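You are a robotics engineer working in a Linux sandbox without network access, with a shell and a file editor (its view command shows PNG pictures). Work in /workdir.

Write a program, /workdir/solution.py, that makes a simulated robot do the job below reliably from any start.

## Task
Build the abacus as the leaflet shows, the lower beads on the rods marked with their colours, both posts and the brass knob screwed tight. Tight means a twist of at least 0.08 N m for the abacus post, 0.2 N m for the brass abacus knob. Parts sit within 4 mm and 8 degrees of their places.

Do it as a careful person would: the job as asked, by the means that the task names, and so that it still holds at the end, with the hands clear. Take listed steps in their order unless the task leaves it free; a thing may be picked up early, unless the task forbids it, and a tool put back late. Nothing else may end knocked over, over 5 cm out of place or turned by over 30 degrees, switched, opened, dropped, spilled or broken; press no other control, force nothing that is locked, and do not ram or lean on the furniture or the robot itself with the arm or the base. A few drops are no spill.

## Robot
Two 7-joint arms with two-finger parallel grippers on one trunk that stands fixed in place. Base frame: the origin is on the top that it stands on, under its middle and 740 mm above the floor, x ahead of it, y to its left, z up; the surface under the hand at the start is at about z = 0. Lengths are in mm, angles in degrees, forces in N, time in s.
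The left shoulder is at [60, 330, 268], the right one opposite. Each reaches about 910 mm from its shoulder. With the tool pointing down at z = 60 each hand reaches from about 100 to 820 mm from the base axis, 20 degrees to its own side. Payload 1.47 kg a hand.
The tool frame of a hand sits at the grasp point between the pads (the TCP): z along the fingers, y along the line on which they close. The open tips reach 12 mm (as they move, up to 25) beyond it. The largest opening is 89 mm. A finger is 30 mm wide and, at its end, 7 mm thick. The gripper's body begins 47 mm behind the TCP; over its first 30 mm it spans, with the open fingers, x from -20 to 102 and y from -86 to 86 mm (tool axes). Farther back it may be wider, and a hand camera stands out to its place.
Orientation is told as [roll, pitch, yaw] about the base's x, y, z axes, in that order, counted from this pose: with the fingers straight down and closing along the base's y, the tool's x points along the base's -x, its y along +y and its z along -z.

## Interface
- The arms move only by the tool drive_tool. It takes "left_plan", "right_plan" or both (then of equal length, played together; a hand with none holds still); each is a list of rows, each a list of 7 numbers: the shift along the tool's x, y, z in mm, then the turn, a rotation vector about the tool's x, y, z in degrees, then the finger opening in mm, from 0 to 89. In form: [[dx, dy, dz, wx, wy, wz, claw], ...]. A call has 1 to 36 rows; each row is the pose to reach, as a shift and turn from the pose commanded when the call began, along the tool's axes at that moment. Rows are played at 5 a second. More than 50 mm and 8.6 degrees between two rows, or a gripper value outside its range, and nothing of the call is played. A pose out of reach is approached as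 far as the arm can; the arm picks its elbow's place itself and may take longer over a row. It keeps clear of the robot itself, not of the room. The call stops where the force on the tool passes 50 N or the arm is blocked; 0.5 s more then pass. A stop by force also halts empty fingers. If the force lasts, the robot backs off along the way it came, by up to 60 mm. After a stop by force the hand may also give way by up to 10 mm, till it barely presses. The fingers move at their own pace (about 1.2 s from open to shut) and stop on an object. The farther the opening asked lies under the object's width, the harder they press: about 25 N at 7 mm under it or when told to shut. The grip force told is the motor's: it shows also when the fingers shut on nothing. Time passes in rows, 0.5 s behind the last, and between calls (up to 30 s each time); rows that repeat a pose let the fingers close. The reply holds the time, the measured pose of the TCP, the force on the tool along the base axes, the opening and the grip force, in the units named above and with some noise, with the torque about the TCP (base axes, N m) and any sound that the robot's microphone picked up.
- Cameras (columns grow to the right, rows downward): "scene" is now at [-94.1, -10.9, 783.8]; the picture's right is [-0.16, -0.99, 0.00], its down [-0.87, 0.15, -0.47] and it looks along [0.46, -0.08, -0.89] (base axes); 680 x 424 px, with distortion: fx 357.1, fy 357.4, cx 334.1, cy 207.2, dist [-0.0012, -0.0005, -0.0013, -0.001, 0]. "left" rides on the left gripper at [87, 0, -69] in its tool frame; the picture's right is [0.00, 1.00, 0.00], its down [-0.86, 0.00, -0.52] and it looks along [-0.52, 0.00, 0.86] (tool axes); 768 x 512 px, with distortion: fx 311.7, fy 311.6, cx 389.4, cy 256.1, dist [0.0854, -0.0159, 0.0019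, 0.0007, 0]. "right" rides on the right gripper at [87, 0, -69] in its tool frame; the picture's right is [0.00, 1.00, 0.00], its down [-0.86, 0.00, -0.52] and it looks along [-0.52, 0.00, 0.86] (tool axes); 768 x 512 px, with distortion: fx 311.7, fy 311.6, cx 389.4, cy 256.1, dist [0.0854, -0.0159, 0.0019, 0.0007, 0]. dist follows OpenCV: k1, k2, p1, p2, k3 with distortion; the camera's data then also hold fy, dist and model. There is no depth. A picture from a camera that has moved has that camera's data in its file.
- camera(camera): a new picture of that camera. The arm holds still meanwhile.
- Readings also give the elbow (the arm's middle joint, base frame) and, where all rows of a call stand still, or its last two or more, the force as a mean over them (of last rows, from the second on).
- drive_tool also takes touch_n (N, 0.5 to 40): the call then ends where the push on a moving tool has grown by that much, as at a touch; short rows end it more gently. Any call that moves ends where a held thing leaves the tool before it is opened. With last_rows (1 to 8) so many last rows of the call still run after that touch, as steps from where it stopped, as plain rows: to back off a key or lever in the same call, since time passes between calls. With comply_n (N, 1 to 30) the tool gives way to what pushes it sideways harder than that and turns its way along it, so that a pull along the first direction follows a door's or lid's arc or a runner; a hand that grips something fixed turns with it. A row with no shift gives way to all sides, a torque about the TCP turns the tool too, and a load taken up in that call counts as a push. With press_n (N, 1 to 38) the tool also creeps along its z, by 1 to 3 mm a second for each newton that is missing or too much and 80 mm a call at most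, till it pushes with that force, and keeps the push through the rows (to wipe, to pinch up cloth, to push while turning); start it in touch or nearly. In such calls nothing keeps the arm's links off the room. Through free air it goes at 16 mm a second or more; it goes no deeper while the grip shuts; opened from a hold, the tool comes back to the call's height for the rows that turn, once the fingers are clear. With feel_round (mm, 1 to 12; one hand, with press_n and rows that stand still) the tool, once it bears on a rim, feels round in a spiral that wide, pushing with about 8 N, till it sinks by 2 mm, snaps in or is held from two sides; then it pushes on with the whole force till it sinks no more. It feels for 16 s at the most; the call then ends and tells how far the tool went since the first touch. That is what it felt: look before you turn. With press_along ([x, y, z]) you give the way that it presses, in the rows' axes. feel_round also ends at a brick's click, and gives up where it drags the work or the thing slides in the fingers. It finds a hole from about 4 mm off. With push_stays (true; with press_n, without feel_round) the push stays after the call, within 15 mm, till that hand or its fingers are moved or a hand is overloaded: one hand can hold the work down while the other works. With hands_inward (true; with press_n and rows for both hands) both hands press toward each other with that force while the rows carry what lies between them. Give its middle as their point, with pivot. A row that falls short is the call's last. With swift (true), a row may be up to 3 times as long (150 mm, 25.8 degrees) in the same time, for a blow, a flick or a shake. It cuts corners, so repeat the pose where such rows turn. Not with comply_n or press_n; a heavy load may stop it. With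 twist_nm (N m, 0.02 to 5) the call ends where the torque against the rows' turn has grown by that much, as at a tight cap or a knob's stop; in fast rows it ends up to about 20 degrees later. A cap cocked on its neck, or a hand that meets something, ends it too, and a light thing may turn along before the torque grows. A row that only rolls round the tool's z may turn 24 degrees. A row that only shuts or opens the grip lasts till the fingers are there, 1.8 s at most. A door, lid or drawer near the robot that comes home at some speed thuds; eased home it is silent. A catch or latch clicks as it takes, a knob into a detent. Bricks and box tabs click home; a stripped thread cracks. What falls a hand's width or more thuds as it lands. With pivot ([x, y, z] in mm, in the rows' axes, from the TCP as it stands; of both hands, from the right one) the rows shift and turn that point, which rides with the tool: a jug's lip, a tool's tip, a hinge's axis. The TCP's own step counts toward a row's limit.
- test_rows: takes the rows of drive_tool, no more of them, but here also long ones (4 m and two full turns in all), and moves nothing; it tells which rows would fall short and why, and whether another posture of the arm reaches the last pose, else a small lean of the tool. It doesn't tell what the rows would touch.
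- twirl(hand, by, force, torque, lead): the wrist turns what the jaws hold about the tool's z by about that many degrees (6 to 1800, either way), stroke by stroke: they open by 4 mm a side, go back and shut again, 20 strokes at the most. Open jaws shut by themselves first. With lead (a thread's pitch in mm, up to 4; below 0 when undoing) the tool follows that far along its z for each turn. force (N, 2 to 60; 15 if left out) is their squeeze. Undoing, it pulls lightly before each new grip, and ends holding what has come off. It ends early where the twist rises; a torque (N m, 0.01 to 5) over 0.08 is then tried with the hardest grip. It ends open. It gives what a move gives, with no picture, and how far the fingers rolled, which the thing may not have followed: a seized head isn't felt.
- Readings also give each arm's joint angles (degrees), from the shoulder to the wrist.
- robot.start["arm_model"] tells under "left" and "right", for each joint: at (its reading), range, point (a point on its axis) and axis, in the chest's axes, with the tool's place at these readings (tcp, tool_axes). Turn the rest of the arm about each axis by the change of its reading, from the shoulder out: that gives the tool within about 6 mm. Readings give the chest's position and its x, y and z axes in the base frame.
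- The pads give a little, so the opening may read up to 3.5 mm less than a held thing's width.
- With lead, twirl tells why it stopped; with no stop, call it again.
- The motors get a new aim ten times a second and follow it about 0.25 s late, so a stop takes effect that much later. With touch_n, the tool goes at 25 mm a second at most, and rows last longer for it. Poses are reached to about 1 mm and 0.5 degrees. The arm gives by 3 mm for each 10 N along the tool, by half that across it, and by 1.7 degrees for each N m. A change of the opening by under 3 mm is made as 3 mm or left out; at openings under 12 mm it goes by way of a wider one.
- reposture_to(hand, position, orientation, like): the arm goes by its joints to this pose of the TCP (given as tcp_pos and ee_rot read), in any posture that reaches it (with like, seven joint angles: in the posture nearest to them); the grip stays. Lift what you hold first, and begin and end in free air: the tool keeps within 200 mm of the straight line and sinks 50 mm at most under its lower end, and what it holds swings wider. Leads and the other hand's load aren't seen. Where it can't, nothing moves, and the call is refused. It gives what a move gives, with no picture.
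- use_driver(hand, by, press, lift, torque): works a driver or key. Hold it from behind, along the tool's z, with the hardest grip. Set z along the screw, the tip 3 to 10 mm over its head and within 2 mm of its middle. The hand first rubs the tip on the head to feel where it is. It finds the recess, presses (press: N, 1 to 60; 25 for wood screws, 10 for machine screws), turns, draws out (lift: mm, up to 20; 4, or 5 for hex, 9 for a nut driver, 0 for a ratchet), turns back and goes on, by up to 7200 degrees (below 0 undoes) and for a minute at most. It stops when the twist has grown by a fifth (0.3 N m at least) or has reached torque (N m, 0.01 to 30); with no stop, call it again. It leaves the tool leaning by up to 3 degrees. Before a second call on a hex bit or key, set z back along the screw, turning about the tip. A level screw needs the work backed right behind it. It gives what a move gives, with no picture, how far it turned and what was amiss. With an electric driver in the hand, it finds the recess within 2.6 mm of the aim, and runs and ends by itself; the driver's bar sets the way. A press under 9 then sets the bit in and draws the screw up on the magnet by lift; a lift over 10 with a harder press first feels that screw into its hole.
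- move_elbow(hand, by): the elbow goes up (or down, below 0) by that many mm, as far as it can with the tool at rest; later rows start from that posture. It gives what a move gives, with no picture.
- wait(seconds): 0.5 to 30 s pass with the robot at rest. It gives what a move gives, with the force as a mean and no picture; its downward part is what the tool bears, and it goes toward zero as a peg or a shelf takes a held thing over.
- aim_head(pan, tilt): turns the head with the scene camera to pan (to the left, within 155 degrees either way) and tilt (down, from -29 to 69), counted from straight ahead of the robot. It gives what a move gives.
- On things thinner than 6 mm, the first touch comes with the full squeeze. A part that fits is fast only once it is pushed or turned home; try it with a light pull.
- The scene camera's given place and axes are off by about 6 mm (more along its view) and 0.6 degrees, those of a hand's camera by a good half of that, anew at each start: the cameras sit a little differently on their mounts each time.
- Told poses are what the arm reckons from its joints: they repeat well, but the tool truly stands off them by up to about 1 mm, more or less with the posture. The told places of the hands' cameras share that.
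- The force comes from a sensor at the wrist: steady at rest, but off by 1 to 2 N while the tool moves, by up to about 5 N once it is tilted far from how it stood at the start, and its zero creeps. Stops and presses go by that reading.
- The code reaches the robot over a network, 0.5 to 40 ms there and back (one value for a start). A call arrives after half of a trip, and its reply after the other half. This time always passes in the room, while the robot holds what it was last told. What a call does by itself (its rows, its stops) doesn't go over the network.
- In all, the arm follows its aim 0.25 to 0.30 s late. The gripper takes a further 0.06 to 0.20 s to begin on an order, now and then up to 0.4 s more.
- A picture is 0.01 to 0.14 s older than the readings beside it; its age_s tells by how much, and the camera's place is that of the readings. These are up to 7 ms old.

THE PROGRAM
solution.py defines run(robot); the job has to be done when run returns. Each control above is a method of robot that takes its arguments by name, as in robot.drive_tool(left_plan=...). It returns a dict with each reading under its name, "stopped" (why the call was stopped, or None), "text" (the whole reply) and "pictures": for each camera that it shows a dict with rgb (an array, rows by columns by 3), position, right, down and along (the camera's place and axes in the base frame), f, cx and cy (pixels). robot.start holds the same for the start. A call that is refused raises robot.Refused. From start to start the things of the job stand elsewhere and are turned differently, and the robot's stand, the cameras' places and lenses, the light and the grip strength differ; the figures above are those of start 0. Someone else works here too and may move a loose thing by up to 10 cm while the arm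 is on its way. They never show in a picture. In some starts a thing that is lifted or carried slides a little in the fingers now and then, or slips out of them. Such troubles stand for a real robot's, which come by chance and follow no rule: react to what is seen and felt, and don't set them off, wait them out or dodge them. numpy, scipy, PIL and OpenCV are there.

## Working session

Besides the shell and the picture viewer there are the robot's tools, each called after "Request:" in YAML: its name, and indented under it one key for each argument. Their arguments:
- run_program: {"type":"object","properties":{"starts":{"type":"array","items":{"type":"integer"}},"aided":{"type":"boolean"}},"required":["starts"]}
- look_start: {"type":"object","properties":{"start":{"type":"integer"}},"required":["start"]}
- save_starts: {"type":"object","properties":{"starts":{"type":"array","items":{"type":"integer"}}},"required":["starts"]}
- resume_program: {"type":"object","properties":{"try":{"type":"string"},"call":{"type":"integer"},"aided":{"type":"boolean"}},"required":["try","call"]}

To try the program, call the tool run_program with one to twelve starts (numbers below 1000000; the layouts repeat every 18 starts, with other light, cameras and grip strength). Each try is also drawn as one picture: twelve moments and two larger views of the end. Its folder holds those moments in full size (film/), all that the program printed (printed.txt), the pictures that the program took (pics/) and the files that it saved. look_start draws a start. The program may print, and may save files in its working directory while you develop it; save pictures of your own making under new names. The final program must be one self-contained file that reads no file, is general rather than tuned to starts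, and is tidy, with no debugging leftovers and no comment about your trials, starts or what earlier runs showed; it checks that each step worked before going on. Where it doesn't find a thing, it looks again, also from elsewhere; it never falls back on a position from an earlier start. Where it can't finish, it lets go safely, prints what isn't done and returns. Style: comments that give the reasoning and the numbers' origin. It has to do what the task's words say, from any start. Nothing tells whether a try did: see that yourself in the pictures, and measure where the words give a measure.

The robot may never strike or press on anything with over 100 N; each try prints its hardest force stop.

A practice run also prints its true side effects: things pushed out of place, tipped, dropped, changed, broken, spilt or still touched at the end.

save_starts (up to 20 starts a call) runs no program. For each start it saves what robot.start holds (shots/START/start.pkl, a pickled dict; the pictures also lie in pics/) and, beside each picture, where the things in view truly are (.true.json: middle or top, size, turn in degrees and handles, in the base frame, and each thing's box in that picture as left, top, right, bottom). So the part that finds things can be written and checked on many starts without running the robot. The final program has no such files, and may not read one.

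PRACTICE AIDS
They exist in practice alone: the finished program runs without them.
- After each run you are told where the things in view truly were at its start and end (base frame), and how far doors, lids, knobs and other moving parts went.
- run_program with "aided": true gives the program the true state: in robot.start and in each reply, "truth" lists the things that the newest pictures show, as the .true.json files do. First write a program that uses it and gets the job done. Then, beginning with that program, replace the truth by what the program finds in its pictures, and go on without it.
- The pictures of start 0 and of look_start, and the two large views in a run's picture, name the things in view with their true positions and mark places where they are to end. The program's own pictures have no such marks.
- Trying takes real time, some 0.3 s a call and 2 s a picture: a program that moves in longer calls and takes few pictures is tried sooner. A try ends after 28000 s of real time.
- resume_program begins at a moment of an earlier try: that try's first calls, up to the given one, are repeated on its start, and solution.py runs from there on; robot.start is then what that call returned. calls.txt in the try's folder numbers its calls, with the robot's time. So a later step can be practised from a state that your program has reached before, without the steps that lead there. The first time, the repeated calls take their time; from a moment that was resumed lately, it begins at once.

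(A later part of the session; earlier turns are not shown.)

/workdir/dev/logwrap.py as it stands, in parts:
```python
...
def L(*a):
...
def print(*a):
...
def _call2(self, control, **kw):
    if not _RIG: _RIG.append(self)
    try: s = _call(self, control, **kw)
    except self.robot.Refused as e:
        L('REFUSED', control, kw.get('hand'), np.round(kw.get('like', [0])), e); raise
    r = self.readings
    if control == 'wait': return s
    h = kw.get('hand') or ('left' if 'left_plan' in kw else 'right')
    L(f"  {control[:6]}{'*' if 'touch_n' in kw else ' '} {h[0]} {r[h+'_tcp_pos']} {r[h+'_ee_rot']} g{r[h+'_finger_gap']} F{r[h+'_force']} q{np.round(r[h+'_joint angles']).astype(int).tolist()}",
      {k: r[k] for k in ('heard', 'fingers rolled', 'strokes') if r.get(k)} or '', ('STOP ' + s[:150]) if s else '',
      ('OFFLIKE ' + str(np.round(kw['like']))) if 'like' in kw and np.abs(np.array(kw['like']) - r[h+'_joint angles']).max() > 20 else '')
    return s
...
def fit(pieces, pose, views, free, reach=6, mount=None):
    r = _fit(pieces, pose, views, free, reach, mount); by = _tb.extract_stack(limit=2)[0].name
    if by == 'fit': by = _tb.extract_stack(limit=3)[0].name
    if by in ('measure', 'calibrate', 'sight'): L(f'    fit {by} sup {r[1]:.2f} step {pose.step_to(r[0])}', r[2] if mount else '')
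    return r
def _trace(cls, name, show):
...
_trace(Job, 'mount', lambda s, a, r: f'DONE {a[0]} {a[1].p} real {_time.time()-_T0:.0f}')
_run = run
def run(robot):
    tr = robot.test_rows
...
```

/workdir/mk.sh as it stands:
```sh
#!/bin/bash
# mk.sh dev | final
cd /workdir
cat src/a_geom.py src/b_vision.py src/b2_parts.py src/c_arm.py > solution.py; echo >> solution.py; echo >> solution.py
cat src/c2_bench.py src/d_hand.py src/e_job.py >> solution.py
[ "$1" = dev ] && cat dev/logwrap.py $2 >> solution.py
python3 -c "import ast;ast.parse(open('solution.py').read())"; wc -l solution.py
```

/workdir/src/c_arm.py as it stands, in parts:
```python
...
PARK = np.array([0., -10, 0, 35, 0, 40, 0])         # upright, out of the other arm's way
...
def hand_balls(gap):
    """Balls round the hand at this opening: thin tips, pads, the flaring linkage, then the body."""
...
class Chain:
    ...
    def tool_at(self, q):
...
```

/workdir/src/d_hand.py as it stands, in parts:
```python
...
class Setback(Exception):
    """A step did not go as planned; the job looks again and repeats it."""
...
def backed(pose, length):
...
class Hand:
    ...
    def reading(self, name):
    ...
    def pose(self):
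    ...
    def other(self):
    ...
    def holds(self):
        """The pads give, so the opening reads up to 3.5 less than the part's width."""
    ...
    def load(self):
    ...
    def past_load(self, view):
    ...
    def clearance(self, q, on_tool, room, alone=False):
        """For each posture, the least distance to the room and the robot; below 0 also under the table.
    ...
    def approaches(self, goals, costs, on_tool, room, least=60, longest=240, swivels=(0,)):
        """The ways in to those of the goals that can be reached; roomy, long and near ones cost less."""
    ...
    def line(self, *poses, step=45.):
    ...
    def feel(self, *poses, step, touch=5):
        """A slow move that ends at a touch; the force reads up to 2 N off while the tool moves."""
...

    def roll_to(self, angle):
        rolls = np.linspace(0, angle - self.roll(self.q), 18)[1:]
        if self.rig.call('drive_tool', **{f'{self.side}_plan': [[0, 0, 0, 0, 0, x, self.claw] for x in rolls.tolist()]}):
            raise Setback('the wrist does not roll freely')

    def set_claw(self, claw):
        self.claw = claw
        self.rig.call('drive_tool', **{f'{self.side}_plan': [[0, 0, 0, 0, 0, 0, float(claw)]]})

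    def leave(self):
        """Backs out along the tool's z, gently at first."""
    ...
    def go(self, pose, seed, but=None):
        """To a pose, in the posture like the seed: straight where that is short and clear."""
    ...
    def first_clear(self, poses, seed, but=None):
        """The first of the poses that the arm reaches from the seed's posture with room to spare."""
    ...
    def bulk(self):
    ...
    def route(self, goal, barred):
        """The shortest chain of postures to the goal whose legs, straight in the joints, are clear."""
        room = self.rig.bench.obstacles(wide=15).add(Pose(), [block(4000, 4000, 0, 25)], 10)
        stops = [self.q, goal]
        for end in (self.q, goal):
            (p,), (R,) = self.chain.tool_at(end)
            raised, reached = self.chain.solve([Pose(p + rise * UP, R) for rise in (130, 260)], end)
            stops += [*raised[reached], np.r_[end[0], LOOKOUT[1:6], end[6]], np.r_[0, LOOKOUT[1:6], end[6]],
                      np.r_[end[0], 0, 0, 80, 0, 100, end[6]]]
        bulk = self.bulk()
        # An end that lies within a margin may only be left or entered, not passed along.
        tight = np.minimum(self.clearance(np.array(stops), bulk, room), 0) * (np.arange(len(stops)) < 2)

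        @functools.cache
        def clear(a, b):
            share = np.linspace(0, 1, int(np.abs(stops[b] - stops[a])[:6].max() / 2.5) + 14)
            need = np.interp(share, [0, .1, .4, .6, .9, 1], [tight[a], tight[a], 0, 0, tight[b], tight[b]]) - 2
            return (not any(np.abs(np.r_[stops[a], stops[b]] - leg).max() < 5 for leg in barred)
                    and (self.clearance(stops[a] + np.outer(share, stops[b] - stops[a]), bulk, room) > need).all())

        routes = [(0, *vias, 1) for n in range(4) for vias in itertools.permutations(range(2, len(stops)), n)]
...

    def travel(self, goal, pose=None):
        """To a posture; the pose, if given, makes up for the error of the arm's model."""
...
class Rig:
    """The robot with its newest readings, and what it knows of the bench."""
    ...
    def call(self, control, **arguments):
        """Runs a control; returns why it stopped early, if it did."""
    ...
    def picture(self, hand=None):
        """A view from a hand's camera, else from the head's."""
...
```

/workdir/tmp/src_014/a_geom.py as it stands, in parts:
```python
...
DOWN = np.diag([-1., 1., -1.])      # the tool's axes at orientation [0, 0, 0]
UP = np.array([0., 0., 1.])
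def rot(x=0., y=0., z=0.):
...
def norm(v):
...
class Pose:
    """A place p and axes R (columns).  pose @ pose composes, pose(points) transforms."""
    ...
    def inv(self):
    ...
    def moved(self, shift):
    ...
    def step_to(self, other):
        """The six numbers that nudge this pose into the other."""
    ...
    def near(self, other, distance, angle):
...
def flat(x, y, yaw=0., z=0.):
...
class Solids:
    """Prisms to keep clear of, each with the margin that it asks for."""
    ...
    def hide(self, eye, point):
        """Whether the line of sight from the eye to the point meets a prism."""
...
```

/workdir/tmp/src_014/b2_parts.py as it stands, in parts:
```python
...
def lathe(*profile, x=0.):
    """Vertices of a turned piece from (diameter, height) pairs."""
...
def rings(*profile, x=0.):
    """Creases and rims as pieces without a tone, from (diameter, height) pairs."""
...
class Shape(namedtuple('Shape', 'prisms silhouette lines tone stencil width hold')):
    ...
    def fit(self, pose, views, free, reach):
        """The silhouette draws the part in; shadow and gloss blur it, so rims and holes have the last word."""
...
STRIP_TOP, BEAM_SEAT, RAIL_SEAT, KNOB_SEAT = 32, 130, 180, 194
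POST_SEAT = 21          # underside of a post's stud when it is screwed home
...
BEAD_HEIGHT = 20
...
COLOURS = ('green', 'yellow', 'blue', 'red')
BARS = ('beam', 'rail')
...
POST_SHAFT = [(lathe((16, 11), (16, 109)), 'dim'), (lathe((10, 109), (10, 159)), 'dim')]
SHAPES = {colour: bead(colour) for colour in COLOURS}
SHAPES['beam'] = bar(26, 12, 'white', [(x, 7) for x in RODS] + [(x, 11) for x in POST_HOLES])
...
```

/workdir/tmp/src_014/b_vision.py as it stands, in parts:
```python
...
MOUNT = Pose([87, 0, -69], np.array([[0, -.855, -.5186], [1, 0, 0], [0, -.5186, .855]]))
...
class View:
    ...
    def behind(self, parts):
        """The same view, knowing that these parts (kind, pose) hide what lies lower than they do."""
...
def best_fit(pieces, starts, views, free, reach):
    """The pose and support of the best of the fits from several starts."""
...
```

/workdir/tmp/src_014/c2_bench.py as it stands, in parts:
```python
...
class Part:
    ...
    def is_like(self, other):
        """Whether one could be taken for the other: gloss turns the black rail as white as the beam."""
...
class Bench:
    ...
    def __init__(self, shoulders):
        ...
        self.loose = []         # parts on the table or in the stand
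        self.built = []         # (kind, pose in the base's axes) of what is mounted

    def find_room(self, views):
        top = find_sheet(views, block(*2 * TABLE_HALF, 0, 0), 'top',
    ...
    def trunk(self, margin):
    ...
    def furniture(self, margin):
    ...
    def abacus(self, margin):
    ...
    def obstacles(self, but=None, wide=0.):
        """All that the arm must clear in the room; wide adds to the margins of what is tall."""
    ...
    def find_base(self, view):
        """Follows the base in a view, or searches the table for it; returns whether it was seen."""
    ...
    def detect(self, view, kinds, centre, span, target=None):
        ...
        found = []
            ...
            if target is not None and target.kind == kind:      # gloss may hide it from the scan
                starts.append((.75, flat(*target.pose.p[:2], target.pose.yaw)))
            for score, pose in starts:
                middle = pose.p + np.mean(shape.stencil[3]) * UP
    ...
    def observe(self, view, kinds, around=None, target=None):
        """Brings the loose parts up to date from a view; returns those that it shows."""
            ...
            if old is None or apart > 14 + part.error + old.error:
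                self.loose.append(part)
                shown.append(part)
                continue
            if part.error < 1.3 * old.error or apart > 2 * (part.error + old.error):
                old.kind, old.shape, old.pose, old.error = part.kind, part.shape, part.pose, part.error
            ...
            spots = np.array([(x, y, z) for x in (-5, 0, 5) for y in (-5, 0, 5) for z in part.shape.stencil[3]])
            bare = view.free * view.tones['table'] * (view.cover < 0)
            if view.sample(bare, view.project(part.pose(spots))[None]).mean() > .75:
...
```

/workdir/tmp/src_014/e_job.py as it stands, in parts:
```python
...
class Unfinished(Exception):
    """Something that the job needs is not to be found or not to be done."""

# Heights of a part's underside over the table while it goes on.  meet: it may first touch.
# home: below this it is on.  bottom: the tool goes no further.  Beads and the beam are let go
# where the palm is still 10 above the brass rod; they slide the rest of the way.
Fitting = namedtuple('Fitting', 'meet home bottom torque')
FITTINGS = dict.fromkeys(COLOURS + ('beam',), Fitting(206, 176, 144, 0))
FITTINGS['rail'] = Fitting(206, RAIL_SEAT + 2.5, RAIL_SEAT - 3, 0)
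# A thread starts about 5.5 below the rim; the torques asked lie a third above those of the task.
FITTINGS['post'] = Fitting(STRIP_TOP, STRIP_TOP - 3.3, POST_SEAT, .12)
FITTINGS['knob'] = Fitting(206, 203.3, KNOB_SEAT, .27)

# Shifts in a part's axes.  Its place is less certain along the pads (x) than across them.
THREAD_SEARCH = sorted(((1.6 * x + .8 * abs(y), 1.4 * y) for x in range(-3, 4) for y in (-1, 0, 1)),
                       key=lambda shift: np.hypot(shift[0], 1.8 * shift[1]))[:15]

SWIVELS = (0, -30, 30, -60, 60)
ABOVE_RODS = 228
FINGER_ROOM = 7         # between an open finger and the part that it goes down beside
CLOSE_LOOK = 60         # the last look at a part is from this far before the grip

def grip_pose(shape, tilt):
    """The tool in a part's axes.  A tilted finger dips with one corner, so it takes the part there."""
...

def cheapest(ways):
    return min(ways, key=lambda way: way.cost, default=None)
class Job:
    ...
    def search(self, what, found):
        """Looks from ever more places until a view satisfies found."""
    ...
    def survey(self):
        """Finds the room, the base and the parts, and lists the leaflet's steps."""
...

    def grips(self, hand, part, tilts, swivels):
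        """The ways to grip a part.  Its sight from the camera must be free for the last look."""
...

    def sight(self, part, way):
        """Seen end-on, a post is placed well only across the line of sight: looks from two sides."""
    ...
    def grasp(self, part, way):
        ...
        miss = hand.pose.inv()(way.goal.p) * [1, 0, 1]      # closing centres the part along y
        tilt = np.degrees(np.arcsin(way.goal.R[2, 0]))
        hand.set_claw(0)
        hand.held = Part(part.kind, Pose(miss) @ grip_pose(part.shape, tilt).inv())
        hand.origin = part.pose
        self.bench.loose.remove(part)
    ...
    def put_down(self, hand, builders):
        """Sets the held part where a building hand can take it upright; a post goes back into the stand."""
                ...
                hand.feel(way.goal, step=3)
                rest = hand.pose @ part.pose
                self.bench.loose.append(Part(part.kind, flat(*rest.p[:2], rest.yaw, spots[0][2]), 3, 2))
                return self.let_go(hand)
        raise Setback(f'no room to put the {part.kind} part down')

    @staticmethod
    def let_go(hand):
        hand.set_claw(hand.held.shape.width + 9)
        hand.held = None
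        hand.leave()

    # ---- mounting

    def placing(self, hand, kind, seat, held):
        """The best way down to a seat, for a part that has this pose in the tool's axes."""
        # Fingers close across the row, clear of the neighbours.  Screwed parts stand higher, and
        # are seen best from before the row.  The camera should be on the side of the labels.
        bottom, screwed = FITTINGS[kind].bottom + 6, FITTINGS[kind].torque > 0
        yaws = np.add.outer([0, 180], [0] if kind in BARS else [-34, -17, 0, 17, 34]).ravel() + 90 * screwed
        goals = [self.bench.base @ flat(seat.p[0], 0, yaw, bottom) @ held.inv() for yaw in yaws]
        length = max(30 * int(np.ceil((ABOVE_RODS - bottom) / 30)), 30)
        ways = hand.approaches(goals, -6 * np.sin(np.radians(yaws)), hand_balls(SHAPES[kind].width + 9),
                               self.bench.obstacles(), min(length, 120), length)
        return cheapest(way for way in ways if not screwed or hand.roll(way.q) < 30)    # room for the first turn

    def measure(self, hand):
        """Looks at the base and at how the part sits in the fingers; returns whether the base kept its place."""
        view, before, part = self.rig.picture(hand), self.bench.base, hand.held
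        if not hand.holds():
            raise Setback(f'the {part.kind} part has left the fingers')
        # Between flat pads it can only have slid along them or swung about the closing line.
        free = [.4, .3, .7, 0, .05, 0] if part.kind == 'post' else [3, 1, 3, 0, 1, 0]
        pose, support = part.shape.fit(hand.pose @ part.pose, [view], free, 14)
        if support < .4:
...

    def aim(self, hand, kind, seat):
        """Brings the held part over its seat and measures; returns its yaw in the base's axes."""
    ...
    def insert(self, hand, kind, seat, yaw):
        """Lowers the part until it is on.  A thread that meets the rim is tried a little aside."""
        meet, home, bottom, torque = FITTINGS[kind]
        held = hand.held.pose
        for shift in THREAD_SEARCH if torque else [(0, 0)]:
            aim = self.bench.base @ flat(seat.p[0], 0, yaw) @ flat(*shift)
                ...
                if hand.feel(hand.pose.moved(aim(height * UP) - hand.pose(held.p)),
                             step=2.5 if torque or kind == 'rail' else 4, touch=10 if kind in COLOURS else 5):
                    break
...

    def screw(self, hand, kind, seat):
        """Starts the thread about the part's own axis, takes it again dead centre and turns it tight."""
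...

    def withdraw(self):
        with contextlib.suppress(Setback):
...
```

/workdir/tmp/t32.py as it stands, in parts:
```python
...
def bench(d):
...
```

```bash
cd /workdir; grep -n "" runs/017_start9/calls.txt | sed -n '50,90p' | tr '\n' ';' | cut -c1-1200; cat > dev/x_twirl.py <<'E'

def run(robot):
    st = dict(robot.start); st.setdefault('arm_model', _pk.load(open('/workdir/shots/0/start.pkl','rb'))['arm_model']) if 'arm_model' not in st else None
    robot.start.update(st)
    rig = Rig(robot); hand = min(rig.hands, key=lambda h: h.pose.p[2]); hand.claw = float(hand.reading('finger_gap'))
    def show(tag, s=None):
        r = rig.readings
        _bi.print(tag, r[hand.side + '_tcp_pos'], r[hand.side + '_finger_gap'], round(hand.roll(hand.q)), r[hand.side + '_wrist_torque'][2], r[hand.side + '_force'], (s or '')[:18])
    def roll(by, step, **k):
        n = int(abs(by) / step) + 1
        return rig.call('drive_tool', **{hand.side + '_plan': [[0, 0, 0, 0, 0, by * i / n, hand.claw] for i in range(1, n + 1)]}, **k)
    for step in (2, 8):
        hand.set_claw(18); hand.roll_to(-110); hand.set_claw(0)
        for t in (.08, .1, .12, .14, .17):
            show(f'neck {step} {t}', roll(40, step, twist_nm=t))
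    hand.set_claw(25)
    top = hand.pose
    hand.roll_to(hand.roll(hand.q) + (top.R[:, 0] @ [1, 0, 0] * 0) + ((np.degrees(np.arctan2(top.R[1, 0], top.R[0, 0])) + 180) % 360 - 180)); show('aligned')
    _bi.print(hand.pose.R[:, 0])
    show('down', hand.feel(hand.pose.moved((147.5 - hand.pose.p[2]) * UP), step=3))
    deep = hand.pose
    for t in (.1, .13, .16, .2):
        hand.line(deep @ flat(0, 0, -15)); hand.set_claw(0); show('shut')
        show(f'shaft {t}', roll(30, 2, twist_nm=t)); hand.set_claw(25)
    hand.line(deep); hand.line(backed(deep, 80))
E
./mk.sh dev dev/x_twirl.py; tail -1 runs/017_start9/calls.txt
```

```text
50:50 76.8 s drive_tool;51:51 77.6 s drive_tool;52:52 81.5 s drive_tool;53:53 85.4 s drive_tool;54:54 86.6 s drive_tool;55:55 90.9 s drive_tool;56:56 91.9 s drive_tool;57:57 95.8 s drive_tool;58:58 97.2 s drive_tool;59:59 101.9 s drive_tool;60:60 103.1 s drive_tool;61:61 107.0 s drive_tool;62:62 108.3 s drive_tool;63:63 113.1 s drive_tool;64:64 114.0 s drive_tool;65:65 118.0 s drive_tool;66:66 119.1 s drive_tool;67:67 123.1 s drive_tool;68:68 124.0 s drive_tool;69:69 128.0 s drive_tool;70:70 129.1 s drive_tool;71:71 133.4 s drive_tool;72:72 134.6 s drive_tool;73:73 138.5 s drive_tool;74:74 139.7 s drive_tool;75:75 145.1 s drive_tool;76:76 146.1 s wait;77:77 147.1 s wait;78:78 148.1 s drive_tool;79:79 152.0 s drive_tool;80:80 153.2 s drive_tool;81:81 154.9 s drive_tool;82:82 156.6 s drive_tool;83:83 158.4 s drive_tool;84:84 160.1 s drive_tool;85:85 161.9 s drive_tool;86:86 162.9 s wait;87:87 165.3 s drive_tool;88:88 166.8 s drive_tool;
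1496 solution.py
88 166.8 s drive_tool
```

Request:
resume_program:
  try: "017_start9"
  call: 88

```text
start 9: the program ran to its end; ended at 244 s after 37 calls; force stops 0; side effects: none; picture: runs/018_start9/film.png
truly, at the start (base frame, mm): toy abacus base middle [457.0, 389.0, 103.0], turned 180.0 degrees; green abacus bead middle [544.0, 211.0, 10.0], turned -62.0 degrees; green abacus bead middle [230.0, 217.0, 10.0], turned -163.0 degrees; green abacus bead middle [327.0, 174.0, 10.0], turned 90.0 degrees; green abacus bead middle [308.0, 512.0, 10.0], turned 116.0 degrees; yellow abacus bead middle [393.0, -232.0, 10.0], turned 169.0 degrees; yellow abacus bead middle [96.0, -57.0, 10.0], turned 31.0 degrees; yellow abacus bead middle [289.0, 70.0, 10.0], turned -68.0 degrees; yellow abacus bead middle [215.0, 294.0, 10.0], turned -127.0 degrees; blue abacus bead middle [525.0, 53.0, 10.0], turned -1.0 degrees; blue abacus bead middle [474.0, 248.0, 10.0], turned 86.0 degrees; blue abacus bead middle [396.0, 201.0, 10.0], turned -9.0 degrees; red abacus bead middle [148.0, 48.0, 10.0], turned -23.0 degrees; red abacus bead middle [418.0, 588.0, 10.0], turned 157.0 degrees; white abacus beam middle [522.0, 613.0, 6.0], turned 115.0 degrees; black abacus rail middle [341.0, -103.0, 7.0], turned -14.0 degrees
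truly, at the end (base frame, mm): toy abacus base middle [457.0, 389.0, 103.0], turned 180.0 degrees; green abacus bead middle [544.0, 211.0, 10.0], turned -62.0 degrees; green abacus bead middle [230.0, 217.0, 10.0], turned -163.0 degrees; green abacus bead middle [327.0, 174.0, 10.0], turned 90.0 degrees; green abacus bead middle [308.0, 512.0, 10.0], turned 116.0 degrees; yellow abacus bead middle [393.0, -232.0, 10.0], turned 169.0 degrees; yellow abacus bead middle [96.0, -57.0, 10.0], turned 31.0 degrees; yellow abacus bead middle [289.0, 70.0, 10.0], turned -68.0 degrees; yellow abacus bead middle [215.0, 294.0, 10.0], turned -127.0 degrees; blue abacus bead middle [525.0, 53.0, 10.0], turned -1.0 degrees; blue abacus bead middle [474.0, 248.0, 10.0], turned 86.0 degrees; blue abacus bead middle [396.0, 201.0, 10.0], turned -9.0 degrees; red abacus bead middle [148.0, 48.0, 10.0], turned -23.0 degrees; red abacus bead middle [418.0, 588.0, 10.0], turned 157.0 degrees; white abacus beam middle [522.0, 613.0, 6.0], turned 115.0 degrees; black abacus rail middle [341.0, -103.0, 7.0], turned -14.0 degrees
neck 2 0.08 [537.6, 389.0, 179.1] 9.6 -104 -0.05 [-0.8, 0.2, 0.2] stopped in row 4 (
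neck 2 0.1 [537.5, 389.1, 179.1] 9.6 -100 -0.03 [-0.6, -0.1, 0.3] stopped in row 3 (
neck 2 0.12 [537.7, 389.2, 179.1] 9.9 -60 0.06 [-0.1, 0.1, 0.5] 
neck 2 0.14 [537.8, 389.0, 179.0] 9.9 -20 0.04 [-0.3, -0.3, 0.2] 
neck 2 0.17 [537.5, 388.9, 179.0] 9.6 19 0.08 [-0.4, -0.1, 0.4] 
neck 8 0.08 [537.3, 389.3, 178.6] 9.6 -101 -0.04 [-0.6, -0.3, 0.2] stopped in row 3 (
neck 8 0.1 [537.6, 389.5, 178.5] 9.9 -69 -0.01 [-0.6, -0.1, 0.6] stopped in row 6 (
neck 8 0.12 [538.0, 389.1, 178.7] 9.9 -29 0.06 [-0.2, -0.7, 0.3] 
neck 8 0.14 [537.8, 389.0, 178.7] 9.9 11 0.03 [1.5, -2.4, 0.3] 
neck 8 0.17 [537.6, 389.1, 178.7] 9.9 51 0.06 [-1.4, -1.9, 0.5] 
aligned [537.3, 389.2, 178.4] 24.9 8 0.01 [-0.7, -0.1, 0.1] 
[ 1. -0.  0.]
down [537.0, 389.6, 147.4] 24.9 8 0.01 [-0.1, -0.3, 0.4] 
shut [537.1, 389.3, 147.4] 15.7 -7 0.04 [0.4, -2.1, 0.3] 
shaft 0.1 [537.4, 389.3, 147.4] 15.9 -2 -0.03 [-0.8, -0.9, 0.5] stopped in row 4 (
shut [537.2, 389.2, 147.2] 15.7 -7 0.0 [1.3, -1.1, 0.3] 
shaft 0.13 [537.0, 389.2, 147.2] 15.7 -5 -0.05 [-0.5, -0.7, 0.8] stopped in row 3 (
shut [537.0, 389.2, 147.1] 15.7 -7 0.01 [-0.4, -0.2, 0.4] 
shaft 0.16 [537.1, 389.2, 147.2] 15.7 23 0.04 [-0.5, -0.1, 0.2] 
shut [537.6, 389.5, 148.1] 15.7 -7 -0.02 [1.9, -1.4, 0.4] 
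shaft 0.2 [537.2, 389.9, 147.9] 15.7 23 0.05 [-0.8, -0.2, 0.7]
```

```bash
cd /workdir; python3 - <<'E'
import glob,pickle,numpy as np,collections
for run in sorted(glob.glob('runs/01[34]*'),key=lambda x:int(x.split('start')[1])):
    D=collections.defaultdict(list)
    for f in sorted(glob.glob(run+'/p*.pkl')):
        d=pickle.load(open(f,'rb'))
        if d['by']=='measure': D[d['cam'][0]+' '+(d['held'][0] if d['held'][0] in('post','knob') else 'bead')].append(d['read'][d['cam']+'_gripper_force'])
    print(run[5:],{k:round(float(np.median(v)),1) for k,v in D.items()})
E
```

```text
013_start0 {'r post': 25.0, 'r bead': 25.1, 'l bead': 24.6, 'r knob': 24.5}
014_start1 {'r post': 26.0, 'r bead': 25.9, 'l bead': 26.0, 'r knob': 26.6}
013_start1 {'r post': 25.6, 'r bead': 26.1, 'l bead': 25.9}
014_start2 {'r post': 28.1}
014_start3 {'r post': 27.8, 'r bead': 27.9, 'l bead': 28.1, 'r knob': 28.0}
013_start3 {'r post': 28.0, 'r bead': 27.8, 'l bead': 27.5, 'r knob': 27.8}
013_start4 {'r post': 27.8}
014_start4 {'r post': 27.9, 'r bead': 27.7}
014_start5 {'r post': 26.8}
013_start5 {'r post': 27.0, 'r bead': 26.9, 'l bead': 26.9}
014_start6 {'r post': 26.7, 'l bead': 26.6, 'r bead': 26.9, 'r knob': 26.7}
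014_start7 {'r post': 25.1}
014_start8 {}
014_start9 {'l post': 22.9}
014_start10 {'r post': 20.8, 'r bead': 20.7, 'l bead': 21.1, 'l knob': 20.8}
014_start11 {'r post': 23.7, 'r bead': 23.8, 'l bead': 24.0, 'r knob': 23.9}
013_start11 {'r post': 23.9, 'r bead': 23.9, 'l bead': 23.9, 'r knob': 24.2}
014_start13 {'r post': 27.9, 'r bead': 27.9}
```

```bash
cd /workdir; python3 - <<'E'
def sub(p, pairs):
    s=open(p).read()
    for a,b in pairs:
        assert s.count(a)==1,(p,a,s.count(a))
        s=s.replace(a,b)
    open(p,'w').write(s)
def between(p,a,b,new):
    s=open(p).read(); i=s.index(a); j=s.index(b,i) if b else len(s)
    open(p,'w').write(s[:i]+new+s[j:])

sub('src/b2_parts.py',[("""SHAPES = {colour""","""POST_LINES = POST_SHAFT + rings((16, 109)) + [(lathe((5.6, 159), (5.6, 164), (2, 170)), None)]   # seen in the fingers
SHAPES = {colour""")])

sub('src/c2_bench.py',[
("""        self.built = []         # (kind, pose in the base's axes) of what is mounted
""","""        self.built = []         # (kind, pose in the base's axes) of what is mounted
        self.mirages = []       # parts that a closer look did not bear out
"""),
("""                starts.append((.75, flat(*target.pose.p[:2], target.pose.yaw)))
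""","""                shifts = (0, -6, 6) if kind == 'post' else (0,)
                starts += [(.75, flat(*target.pose.p[:2] + shift, target.pose.yaw))
                           for shift in itertools.product(shifts, shifts)]
"""),
("""                self.loose.append(part)
                shown.append(part)
                continue
""","""                if sum(x.is_like(part) and norm(x.pose.p - part.pose.p) < 30 for x in self.mirages) < 2:
                    self.loose.append(part)
                    shown.append(part)
                continue
"""),
("view.free * view.tones['table'] * (view.cover < 0)","view.free * view.tones['top'] * (view.cover < 0)"),
])

between('src/d_hand.py',"    def roll_to(self, angle):","    def set_claw",'''    def rolling(self, by, step, lead=0):
        """Rows that roll the tool about its z while it advances by lead for each turn."""
        angles = np.linspace(0, by, int(abs(by) / step) + 2)[1:].tolist()
        return {f'{self.side}_plan': [[0, 0, lead * x / 360, 0, 0, x, float(self.claw)] for x in angles]}

    def roll_to(self, angle):
        stopped = self.rig.call('drive_tool', **self.rolling(angle - self.roll(self.q), 20))
        if stopped:
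            raise Setback(stopped)

    def wind(self, by, step, twist):
        """Grips, follows a thread of pitch 1 and lets go; returns the angle and whether the twist was reached."""
        claw, before = self.claw, self.roll(self.q)
        self.set_claw(0)
        stopped = self.rig.call('drive_tool', **self.rolling(by, step, lead=1), twist_nm=twist)
        self.set_claw(claw)
        return self.roll(self.q) - before, 'torque grew' in (stopped or '')

''')
sub('src/d_hand.py',[
("""        stops = [self.q, goal]
""","""        bulk = self.bulk()
        if self.clearance(goal, bulk[:len(bulk) - len(self.load())], self.rig.bench.obstacles(), True)[0] < -8:
            raise Setback(f'no room there for the {self.side} arm')
        stops = [self.q, goal, (self.q + goal) / 2]
"""),
("""        bulk = self.bulk()
        # An end""","""        # An end"""),
("""            return (not any(np.abs(np.r_[stops[a], stops[b]] - leg).max() < 5 for leg in barred)
                    and (self.clearance(stops[a] + np.outer(share, stops[b] - stops[a]), bulk, room) > need).all())
""","""            path = stops[a] + np.outer(share, stops[b] - stops[a])
            # reposture_to refuses a way that sinks by 50 or strays by 200 from the straight line.
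            tcp = self.chain.tool_at(path)[0]
            stray = norm(tcp[:, None] - np.linspace(tcp[0], tcp[-1], 30)).min(1).max()
            return (stray < 190 and tcp[:, 2].min() > min(tcp[0, 2], tcp[-1, 2]) - 45
                    and not any(np.abs(np.r_[stops[a], stops[b]] - leg).max() < 5 for leg in barred)
                    and (self.clearance(path, bulk, room) > need).all())
"""),
])

p='src/e_job.py'
between(p,"# Heights of a part's underside","# Shifts in a part",'''# Heights of a part's underside over the table while it goes on.  meet: it may first touch.
# home: below this it is on.  bottom: the tool goes no further.  Beads and the beam are let go
# where the palm is still 10 above the brass rod; they slide the rest of the way.
Fitting = namedtuple('Fitting', 'meet home bottom')
FITTINGS = dict.fromkeys(COLOURS + ('beam',), Fitting(206, 176, 144))
FITTINGS['rail'] = Fitting(206, RAIL_SEAT + 2.5, RAIL_SEAT - 3)
FITTINGS['post'] = Fitting(STRIP_TOP, STRIP_TOP - 3.3, POST_SEAT)       # a thread starts about 5.5 below the rim
FITTINGS['knob'] = Fitting(206, 203.3, KNOB_SEAT)

# turn: degrees from a thread's start to its seat.  twists: what the last strokes try for, in N m.
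# They lie above the task's figures by more than the sensor's noise of 0.02, and fall where the pads slip.
Thread = namedtuple('Thread', 'turn twists')
THREADS = {'post': Thread(1450, (.14, .14, .13, .12, .11)), 'knob': Thread(2150, (.29, .29, .27, .25, .23))}
SHAFT_DEPTH = 31.5      # so far below a post's usual grip, the tips reach 6 down its shaft and the palm clears the rods

''')
between(p,"def grip_pose(shape","def cheapest",'''# Grips for a part that lies close to the robot: the tool's tilt, and how far it draws back from the part.
LEANING = [(0, 0), (-15, 0), (-26, 0), (-32, 5), (-32, 10), (20, 0), (35, 0), (50, 0), (50, 5), (65, 0)]
UPRIGHT = LEANING[:1]


def grip_pose(shape, tilt=0, back=0):
    """The tool in a part's axes.  A tilted finger dips with one corner, so it takes the part there."""
    a = np.radians(tilt)
    depth = 8 / (np.cos(a) + abs(np.sin(a)))
    contact = [-np.sign(tilt) * (15 - depth), 0, 24.5 - depth]
    R = DOWN @ rot(y=tilt)
    return Pose([np.sign(tilt) * back, 0, shape.hold - 16.5] - R @ contact, R)


''')
between(p,"    def grips(self","    def sight(self",'''    def grips(self, hand, part, kinds, swivels):
        """The ways to grip a part.  Its sight from the camera must be free for the last look."""
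        yaws = (0, 180) if part.kind in BARS else range(0, 360, 15)
        goals, costs = [], []
        for (tilt, back), yaw in itertools.product(kinds, yaws):
            goal = part.pose @ flat(0, 0, yaw) @ grip_pose(part.shape, tilt, back)
            if not any(goal.near(x, 4, 5) for x in part.refused):
                goals.append(goal)
                costs.append(abs(tilt) / 2 + back + 30 * sum(goal.near(x, 30, 25) for x in part.refused))
        if not goals:
            return []
        room = self.bench.obstacles(but=part)
        ways = hand.approaches(goals, costs, hand_balls(part.shape.width + 2 * FINGER_ROOM), room, swivels=swivels)
        screens = Solids(self.bench.trunk(8).items + self.bench.abacus(8).items + self.bench.furniture(0).items)
        seen = part.pose((part.shape.hold - 12) * UP)
        return [way._replace(cost=way.cost + 25 * sum(screens.hide(backed(way.goal, back)(MOUNT.p), seen)
                                                      for back in (CLOSE_LOOK, way.length)))
                for way in sorted(ways, key=lambda way: way.cost)[:16]]

    def best_grip(self, kind, builders):
        """The part and the way to grip it: upright with a hand that can mount it, else anyhow."""
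        parts = [part for part in self.bench.loose if part.kind == kind]
        for hands, *options in ((builders, UPRIGHT, [0]), (builders, UPRIGHT, SWIVELS),
                                (self.hands, UPRIGHT if kind == 'post' else LEANING, SWIVELS)):
            found = [(way.cost + 12 / (.3 + part.evidence), part, way)
                     for part in parts for hand in hands for way in self.grips(hand, part, *options)]
            if found:
                return min(found, key=lambda x: x[0])[1:]
        return None, None

    def pick(self, kind, builders):
        """Goes to a part, looks from high and from close by, grips and lifts it; returns the hand."""
        shown = []
        for _ in range(14):
            part, way = self.best_grip(kind, builders)
            if part is None:
                self.search(f'a {kind} part within reach',
                            lambda view: self.observe(view) and self.best_grip(kind, builders)[0])
                shown = []
                continue
            hand, high, low = way.hand, backed(way.goal, way.length), backed(way.goal, CLOSE_LOOK)
            if part in shown and hand.pose.near(low, 20, 20):
                if self.grasp(part, way):
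                    return hand
                continue
            hand.other.travel(PARK)
            hand.set_claw(part.shape.width + 2 * FINGER_ROOM)
            on_its_way = part in shown and any(hand.pose.near(x, 70, 50) for x in (high, low))
            try:    # from high up a post shows only its end
                hand.go(low if on_its_way or kind == 'post' else high, way.q, part)
            except Setback:
                part.refused.append(way.goal)
                raise
            hand.exit = high
            shown = self.observe(self.rig.picture(hand), part.pose.p, part)
            if part not in shown:
                self.bench.mirages.append(part)
                self.bench.loose = [x for x in self.bench.loose if x is not part]
        raise Setback(f'no grip on a {kind} part')

''')
sub(p,[("""        tilt = np.degrees(np.arcsin(way.goal.R[2, 0]))
        hand.set_claw(0)
        hand.held = Part(part.kind, Pose(miss) @ grip_pose(part.shape, tilt).inv())
""","""        square = Pose(part.pose.p, rot(z=(way.goal @ flat(0, 0, 90)).yaw - 90))     # its y on the closing line
        hand.set_claw(0)
        hand.held = Part(part.kind, Pose(miss) @ way.goal.inv() @ square)
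"""),
("""                rest = hand.pose @ part.pose
""","""                rest = hand.pose @ part.pose
                if rest.p[2] > spots[0][2] + 8:
                    raise Setback(f'the {part.kind} part meets something where it is to be put down')
"""),
("""        bottom, screwed = FITTINGS[kind].bottom + 6, FITTINGS[kind].torque > 0
""","""        bottom, screwed = FITTINGS[kind].bottom + 6, kind in THREADS
"""),
("""        meet, home, bottom, torque = FITTINGS[kind]
""","""        meet, home, bottom = FITTINGS[kind]
"""),
("THREAD_SEARCH if torque else","THREAD_SEARCH if kind in THREADS else"),
("step=2.5 if torque or kind == 'rail' else 4,","step=4 if kind in COLOURS + ('beam',) else 2.5,"),
])
between(p,"    def measure(self","    def aim(self",'''    @staticmethod
    def find_in_hand(hand, view):
        """Sees how the part sits in the fingers.  Where the view is poor, the grip stands as it was planned."""
        part = hand.held
        post = part.kind == 'post'      # the fingers hide most of it
        lines, free = POST_LINES if post else part.shape.lines, [3, .3 if post else 1, 3, 0, 1, 0]
        pose, support = part.shape.fit(hand.pose @ part.pose, [view], [.4, .3, .7, 0, .05, 0] if post else free, 14)
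        if support < .4:
            pose = hand.pose @ part.pose
        # Between flat pads it can only have slid along them or swung about the closing line.
        slips = [Pose([x, 0, z]) for x in (-3.5, 0, 3.5) for z in (-3.5, 0, 3.5)] + [Pose(R=rot(y=a)) for a in (-4, 4)]
        slipped, support = best_fit(lines, [hand.pose @ slip @ part.pose for slip in slips], [view], free, 5)
        if not slipped.near(pose, 1.5, 1.5) and support > max(.4, fit(lines, pose, [view], np.zeros(6), 2)[1] + .12):
            pose = slipped
        part.pose = hand.pose.inv() @ pose

    def measure(self, hand):
        """Looks at the held part and at the base; returns whether the base kept its place."""
        view, before = self.rig.picture(hand), self.bench.base
        if not hand.holds():
            raise Setback(f'the {hand.held.kind} part has left the fingers')
        self.find_in_hand(hand, view)
        if not self.bench.find_base(hand.past_load(view)):
            self.search('the base', self.bench.find_base)
            return False
        return before.near(self.bench.base, 10, 8)

''')
between(p,"    def screw(self","    def withdraw(self",'''    def straddle(self, hand, kind, seat, roll):
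        """Rolls the open fingers round a started part and centres them on its axis."""
        hand.roll_to(roll)
        axis = flat(*self.bench.base(seat.p)[:2], hand.pose.yaw + 180, seat.p[2] + 2)
        hand.line(axis @ grip_pose(SHAPES[kind]))

    def clinch(self, hand, kind, seat):
        """The last strokes; returns whether one of them met the full twist.

        The pads would slip on a post's neck, so the tips take its shaft: from across the row,
        with the camera turned away from the rods as far as the wrist allows.
        """
        depth, roll = 0, 0
        if kind == 'post':
            outward = self.bench.base.yaw + 180 * (seat.p[0] < 0)
            depth, roll = SHAFT_DEPTH, (hand.roll(hand.q) + hand.pose.yaw - outward + 180) % 360 - 180
            roll, hand.claw = np.clip(roll, -145, 145), 25
        self.straddle(hand, kind, seat, roll)
        above, tight = hand.pose, False
        if not (depth and hand.feel(backed(above, -depth - 2), step=3)):
            for twist in THREADS[kind].twists:
                hand.roll_to(roll - 15)
                tight = hand.wind(30, 2, twist)[1]
                if tight:
                    break
        hand.line(hand.pose.moved(above.p - hand.pose.p))
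        return tight

    def tighten(self, hand, kind, seat):
        """Runs the thread down.  A stop that comes too early is no seat, and is not forced."""
        turned, turn = 120, THREADS[kind].turn
        for _ in range(turn // 240 + 6):
            self.straddle(hand, kind, seat, -120)       # nearer to the wrist's stops the elbow would swing aside
            angle, stuck = hand.wind(240, 15, .06)
            turned += angle
            if turned > turn * (.7 if stuck else 1.15) and self.clinch(hand, kind, seat):
                return hand.leave()
        raise Setback(f'the {kind} does not get tight')

    def unscrew(self, hand, kind, seat):
        """Takes a started part off its seat again, and holds it."""
        with contextlib.suppress(Setback):
            hand.line(backed(hand.pose, max(seat.p[2] + SHAPES[kind].hold - hand.pose.p[2], 0)))
            for _ in range(THREADS[kind].turn // 220 + 6):
                self.straddle(hand, kind, seat, 110)
                if 'come off' in (self.rig.call('twirl', hand=hand.side, by=-220, force=60, lead=-1) or ''):
                    hand.claw, hand.held = 0, Part(kind, grip_pose(SHAPES[kind]).inv())
                    return
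        raise Unfinished(f'the {kind} neither gets tight nor comes off')

    def screw(self, hand, kind, seat):
        """Starts the thread about the part's own axis, as it sits in the fingers, and turns it tight."""
        underside = hand.pose @ hand.held.pose
        axis = flat(*self.bench.base(seat.p)[:2], underside.yaw, underside.p[2])
        try:
            hand.line(axis @ flat(0, 0, -120, -.5) @ axis.inv() @ hand.pose)
        except Setback as setback:      # the strokes that follow show whether the thread has taken
            print('The first turn was cut short:', setback)
        hand.set_claw(SHAPES[kind].width + 8)
        hand.held = None
        try:
            self.tighten(hand, kind, seat)
        except Setback:
            self.unscrew(hand, kind, seat)
            raise

    def is_seated(self, hand, kind, seat):
        """Whether the part's outline is seen on its seat, better than a bead's height above or below."""
        for shift in ((0, 0, 0), (-40, 40, -30), (-40, -40, -30)):
            station = hand.first_clear([hand.pose @ Pose(shift)], hand.q)
            if station:
                hand.go(station, hand.q)
            view = self.rig.picture(hand)
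            self.bench.find_base(view.behind([(kind, self.bench.base @ seat)]))
            there, *beside = (fit(SHAPES[kind].lines, self.bench.base @ seat.moved(rise * UP), [view],
                                  [.7, .7, 1, 0, 0, .3], 3)[1] for rise in (0, BEAD_HEIGHT, -BEAD_HEIGHT))
            if there > max(.45, max(beside) + .08):
                return True
        return False

    def fetch(self, kind, seat, afresh):
        """Gets a part upright into a hand that can mount it, if need be by way of the table."""
        upright = grip_pose(SHAPES[kind]).inv()
        builders = [hand for hand in self.hands if hand.error < 1 and self.placing(hand, kind, seat, upright)]
        if not builders:
            raise Unfinished(f'no hand reaches the seat of the {kind} part')
        hand = next((hand for hand in self.hands if hand.held), None)
        if hand and afresh:
            self.put_down(hand, builders)
        for _ in range(3):
            if not (hand and hand.held):
                hand = self.pick(kind, builders)
            if hand in builders and hand.held.pose.near(upright, 12 if kind != 'post' else 25, 12):
                return hand
            self.put_down(hand, builders)
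        raise Setback(f'no upright grip on the {kind} part')

    def mount(self, kind, seat, afresh):
        hand = self.fetch(kind, seat, afresh)
        self.insert(hand, kind, seat, self.aim(hand, kind, seat))
        if kind in THREADS:
            return self.screw(hand, kind, seat)
        self.let_go(hand)
        if not self.is_seated(hand, kind, seat):
            raise Setback(f'the {kind} part is not on its seat')

    def recover(self):
        """After a setback: backs out, opens empty fingers and looks at what lies below."""
        for hand in self.hands:
            busy = hand.held or hand.exit
            if hand.held and not hand.holds():
                hand.set_claw(hand.held.shape.width + 9)
                hand.held = None
            hand.leave()
            if busy and not hand.held:
                self.observe(self.rig.picture(hand))

    def build(self):
        self.survey()
        while self.todo:
            for attempt in range(9):
                try:
                    self.recover()
                    self.mount(*self.todo[0], afresh=attempt % 3 == 2)
                    break
                except Setback as setback:
                    print('Trying again:', setback)
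            else:
                raise Unfinished(f'the {self.todo[0][0]} part defies every attempt')
            self.bench.built.append(self.todo.pop(0))
            self.bench.mirages.clear()

''')
E
grep -n "grip_pose(" src/*.py; grep -n "L(" src/*.py
```

```text
src/e_job.py:38:def grip_pose(shape, tilt=0, back=0):
src/e_job.py:146:            goal = part.pose @ flat(0, 0, yaw) @ grip_pose(part.shape, tilt, back)
src/e_job.py:366:        hand.line(axis @ grip_pose(SHAPES[kind]))
src/e_job.py:408:                    hand.claw, hand.held = 0, Part(kind, grip_pose(SHAPES[kind]).inv())
src/e_job.py:444:        upright = grip_pose(SHAPES[kind]).inv()
```

```bash
cd /workdir; cat > tmp/ed.py <<'E'
def sub(p, pairs):
    s=open(p).read()
    for a,b in pairs:
        assert s.count(a)==1,(p,a,s.count(a))
        s=s.replace(a,b)
    open(p,'w').write(s)
def between(p,a,b,new):
    s=open(p).read(); i=s.index(a); j=s.index(b,i) if b else len(s)
    open(p,'w').write(s[:i]+new+s[j:])
E
python3 - <<'E'
exec(open('tmp/ed.py').read())
between('src/d_hand.py',"    def rolling(self","    def set_claw",'''    def rolling(self, by, step):
        angles = np.linspace(0, by, int(abs(by) / step) + 2)[1:].tolist()
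        return {f'{self.side}_plan': [[0, 0, 0, 0, 0, x, float(self.claw)] for x in angles]}

    def roll_to(self, angle):
        stopped = self.rig.call('drive_tool', **self.rolling(angle - self.roll(self.q), 20))
        if stopped:
            raise Setback(stopped)

    def wrench(self, by, twist):
        """Grips, rolls slowly and lets go; returns whether the twist was reached."""
        claw = self.claw
        self.set_claw(0)
        stopped = self.rig.call('drive_tool', **self.rolling(by, 2), twist_nm=twist)
        self.set_claw(claw)
        return 'torque grew' in (stopped or '')

''')
sub('src/e_job.py',[
("SHAFT_DEPTH = 31.5      # so far below a post's usual grip, the tips","SHAFT_DEPTH = 33.5      # so far below the grip on a post's neck, the tips"),
("backed(above, -depth - 2)","backed(above, -depth)"),
("tight = hand.wind(30, 2, twist)[1]","tight = hand.wrench(30, twist)"),
('''        """Runs the thread down.  A stop that comes too early is no seat, and is not forced."""''',
 '''        """Runs the thread (pitch 1) down with a light grip.  A stop that comes too early is not forced."""'''),
("""range(turn // 240 + 6):
            self.straddle(hand, kind, seat, -120) ""","""range(turn // 220 + 6):
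            self.straddle(hand, kind, seat, -110) """),
("""            angle, stuck = hand.wind(240, 15, .06)
            turned += angle
""","""            stuck = self.rig.call('twirl', hand=hand.side, by=220, torque=.06, lead=1)
            turned += self.rig.readings['fingers rolled']
"""),
])
sub('dev/logwrap.py',[("""_run = run
""","""_trace(Job, 'is_seated', lambda s, a, r: r)
_trace(Job, 'clinch', lambda s, a, r: r)
_run = run
"""),("    if by in ('measure', 'calibrate', 'sight'):","    if by == '<genexpr>' and _tb.extract_stack(limit=3)[0].name == 'is_seated': L(f'    seatfit {r[1]:.2f}')\n    if by in ('calibrate', 'sight'):"),
("""('STOP ' + s[:150]) if s else '',""","""('STOP ' + s[:150]) if s else '', f"twist {kw['twist_nm']}" if 'twist_nm' in kw else '',""")])
E
cat > tmp/t49.py <<'E'
# in-hand fit: false slides with the true prior, and recovery from a false prior
exec(open('tmp/dv.py').read())
import collections
class H: pass
R=collections.defaultdict(list); rng=np.random.default_rng(0)
for f in sorted(glob.glob('runs/014*/p*.pkl'))[::int(sys.argv[1])]:
    d=pickle.load(open(f,'rb'))
    if d['by']!='measure' or d['read'][d['cam']+'_finger_gap']<5: continue
    kind=d['held'][0]
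    if kind=='post' and f[14:16] in('5/','7/','9/','2/') and d['read']['clock']>220: continue
    v=load(f); h=H(); h.pose=v.tool; prior=Pose(*d['held'][1])
    firm=[.4,.3,.7,0,.05,0] if kind=='post' else [3,1,3,0,1,0]
    ref=v.tool.inv()@SHAPES[kind].fit(v.tool@prior,[v],firm,14)[0]
    for name,off in (('none',Pose()),('x',Pose([4*rng.choice([-1,1]),0,0])),('z',Pose([0,0,4*rng.choice([-1,1])])),('xz',Pose([6*rng.choice([-1,1]),0,5*rng.choice([-1,1])])),('sw',Pose(R=rot(y=4*rng.choice([-1,1]))))):
        h.held=Part(kind,off@(prior if name=='none' else ref)); t=time.time(); Job.find_in_hand(h,v)
        s=ref.step_to(h.held.pose); R[kind if kind not in COLOURS else 'bead',name].append([s[0],s[2],s[4],time.time()-t])
for k in sorted(R):
    a=np.abs(np.array(R[k])); print(k,len(a),'med',np.median(a,0),'max',a.max(0)[:3],'bad',((a[:,0]>1.5)|(a[:,1]>2)).mean().round(2))
E
time python3 tmp/t49.py 1
```

```text
('bead', 'none') 86 med [0.   0.   0.   0.06] max [0. 0. 0.] bad 0.0
('bead', 'sw') 86 med [1.12 0.69 1.28 0.06] max [2.42 1.59 3.58] bad 0.19
('bead', 'x') 86 med [0.1  0.07 0.09 0.06] max [0.47 0.33 0.76] bad 0.0
('bead', 'xz') 86 med [0.5  0.38 0.16 0.06] max [ 8.27 10.9   0.7 ] bad 0.43
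('bead', 'z') 86 med [0.08 0.05 0.08 0.06] max [0.44 0.31 0.73] bad 0.0
('beam', 'none') 6 med [0.   0.   0.   0.09] max [0. 0. 0.] bad 0.0
('beam', 'sw') 6 med [0.   0.01 0.01 0.1 ] max [0.03 0.06 0.1 ] bad 0.0
('beam', 'x') 6 med [0.02 0.02 0.01 0.09] max [0.56 0.34 0.03] bad 0.0
('beam', 'xz') 6 med [6.21 0.47 0.23 0.09] max [6.57 1.24 0.43] bad 0.67
('beam', 'z') 6 med [0.   0.01 0.   0.09] max [0.01 0.01 0.02] bad 0.0
('knob', 'none') 5 med [0.   0.   0.   0.04] max [0. 0. 0.] bad 0.0
('knob', 'sw') 5 med [2.55 1.92 3.36 0.05] max [2.79 2.07 3.94] bad 1.0
('knob', 'x') 5 med [0.22 0.16 0.21 0.04] max [0.88 0.82 0.23] bad 0.0
('knob', 'xz') 5 med [1.33 1.09 0.46 0.04] max [6.01 4.99 0.86] bad 0.4
('knob', 'z') 5 med [0.11 0.08 0.15 0.04] max [0.32 0.25 0.32] bad 0.0
('post', 'none') 36 med [0.   0.   0.   0.06] max [0.84 1.47 0.13] bad 0.0
('post', 'sw') 36 med [0.31 0.37 0.14 0.06] max [11.01  3.57  4.  ] bad 0.11
('post', 'x') 36 med [0.31 0.54 0.18 0.06] max [3.53 4.35 3.44] bad 0.06
('post', 'xz') 36 med [0.57 0.66 0.1  0.06] max [5.94 5.57 4.25] bad 0.25
('post', 'z') 36 med [0.39 0.42 0.15 0.06] max [2.31 3.46 0.65] bad 0.11
('rail', 'none') 6 med [0.   0.   0.   0.09] max [0. 0. 0.] bad 0.0
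('rail', 'sw') 6 med [0.01 0.01 0.03 0.09] max [0.4  2.86 3.36] bad 0.17
('rail', 'x') 6 med [0.   0.06 0.04 0.09] max [1.38 0.8  0.2 ] bad 0.0
('rail', 'xz') 6 med [4.66 1.77 0.78 0.09] max [6.96 4.46 3.59] bad 0.83
('rail', 'z') 6 med [0.01 0.02 0.03 0.09] max [0.28 3.22 2.56] bad 0.17
real	0m51.698s
user	0m51.106s
sys	0m0.643s
```

```bash
cd /workdir; python3 - <<'E'
exec(open('tmp/ed.py').read())
sub('src/e_job.py',[("""        slips = [Pose([x, 0, z]) for x in (-3.5, 0, 3.5) for z in (-3.5, 0, 3.5)] + [Pose(R=rot(y=a)) for a in (-4, 4)]
""","""        slips = [Pose([x, 0, z]) for x, z in itertools.product(np.linspace(-7.5, 7.5, 7), repeat=2)]
        slips += [Pose(R=rot(y=angle)) for angle in (-8, -4, 4, 8)]
""")])
E
time python3 tmp/t49.py 1
```

```text
('bead', 'none') 86 med [0.   0.   0.   0.26] max [0. 0. 0.] bad 0.0
('bead', 'sw') 86 med [1.12 0.69 1.28 0.26] max [2.42 1.59 3.58] bad 0.19
('bead', 'x') 86 med [0.1  0.07 0.09 0.26] max [0.47 0.33 0.76] bad 0.0
('bead', 'xz') 86 med [0.22 0.16 0.17 0.26] max [0.62 0.53 0.68] bad 0.0
('bead', 'z') 86 med [0.08 0.05 0.08 0.26] max [0.44 0.31 0.73] bad 0.0
('beam', 'none') 6 med [0.   0.   0.   0.38] max [0. 0. 0.] bad 0.0
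('beam', 'sw') 6 med [0.   0.01 0.   0.38] max [0.02 0.02 0.02] bad 0.0
('beam', 'x') 6 med [0.02 0.02 0.01 0.38] max [0.56 0.34 0.03] bad 0.0
('beam', 'xz') 6 med [0.01 0.01 0.01 0.37] max [0.69 0.7  0.27] bad 0.0
('beam', 'z') 6 med [0.   0.01 0.   0.38] max [0.01 0.01 0.02] bad 0.0
('knob', 'none') 5 med [0.   0.   0.   0.18] max [0. 0. 0.] bad 0.0
('knob', 'sw') 5 med [2.55 1.92 3.36 0.17] max [2.79 2.07 3.94] bad 1.0
('knob', 'x') 5 med [0.22 0.16 0.21 0.17] max [0.88 0.82 0.23] bad 0.0
('knob', 'xz') 5 med [1.18 1.04 0.46 0.17] max [1.64 1.31 0.86] bad 0.2
('knob', 'z') 5 med [0.11 0.08 0.15 0.18] max [0.32 0.25 0.32] bad 0.0
('post', 'none') 36 med [0.   0.   0.   0.26] max [0. 0. 0.] bad 0.0
('post', 'sw') 36 med [0.34 0.38 0.17 0.26] max [11.01  3.23  4.  ] bad 0.17
('post', 'x') 36 med [0.41 0.43 0.17 0.26] max [2.28 1.56 0.64] bad 0.11
('post', 'xz') 36 med [0.32 0.45 0.17 0.26] max [5.94 5.57 3.96] bad 0.11
('post', 'z') 36 med [0.43 0.61 0.13 0.26] max [1.86 3.46 0.69] bad 0.08
('rail', 'none') 6 med [0.   0.   0.   0.38] max [0. 0. 0.] bad 0.0
('rail', 'sw') 6 med [0.03 0.18 0.17 0.38] max [3.45 3.9  3.36] bad 0.33
('rail', 'x') 6 med [0.   0.01 0.01 0.37] max [1.38 0.8  0.13] bad 0.0
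('rail', 'xz') 6 med [0.01 0.18 0.08 0.37] max [6.33 4.46 0.95] bad 0.17
('rail', 'z') 6 med [0.01 0.02 0.03 0.37] max [0.28 3.22 2.56] bad 0.17
real	3m13.011s
user	3m12.368s
sys	0m0.800s
```

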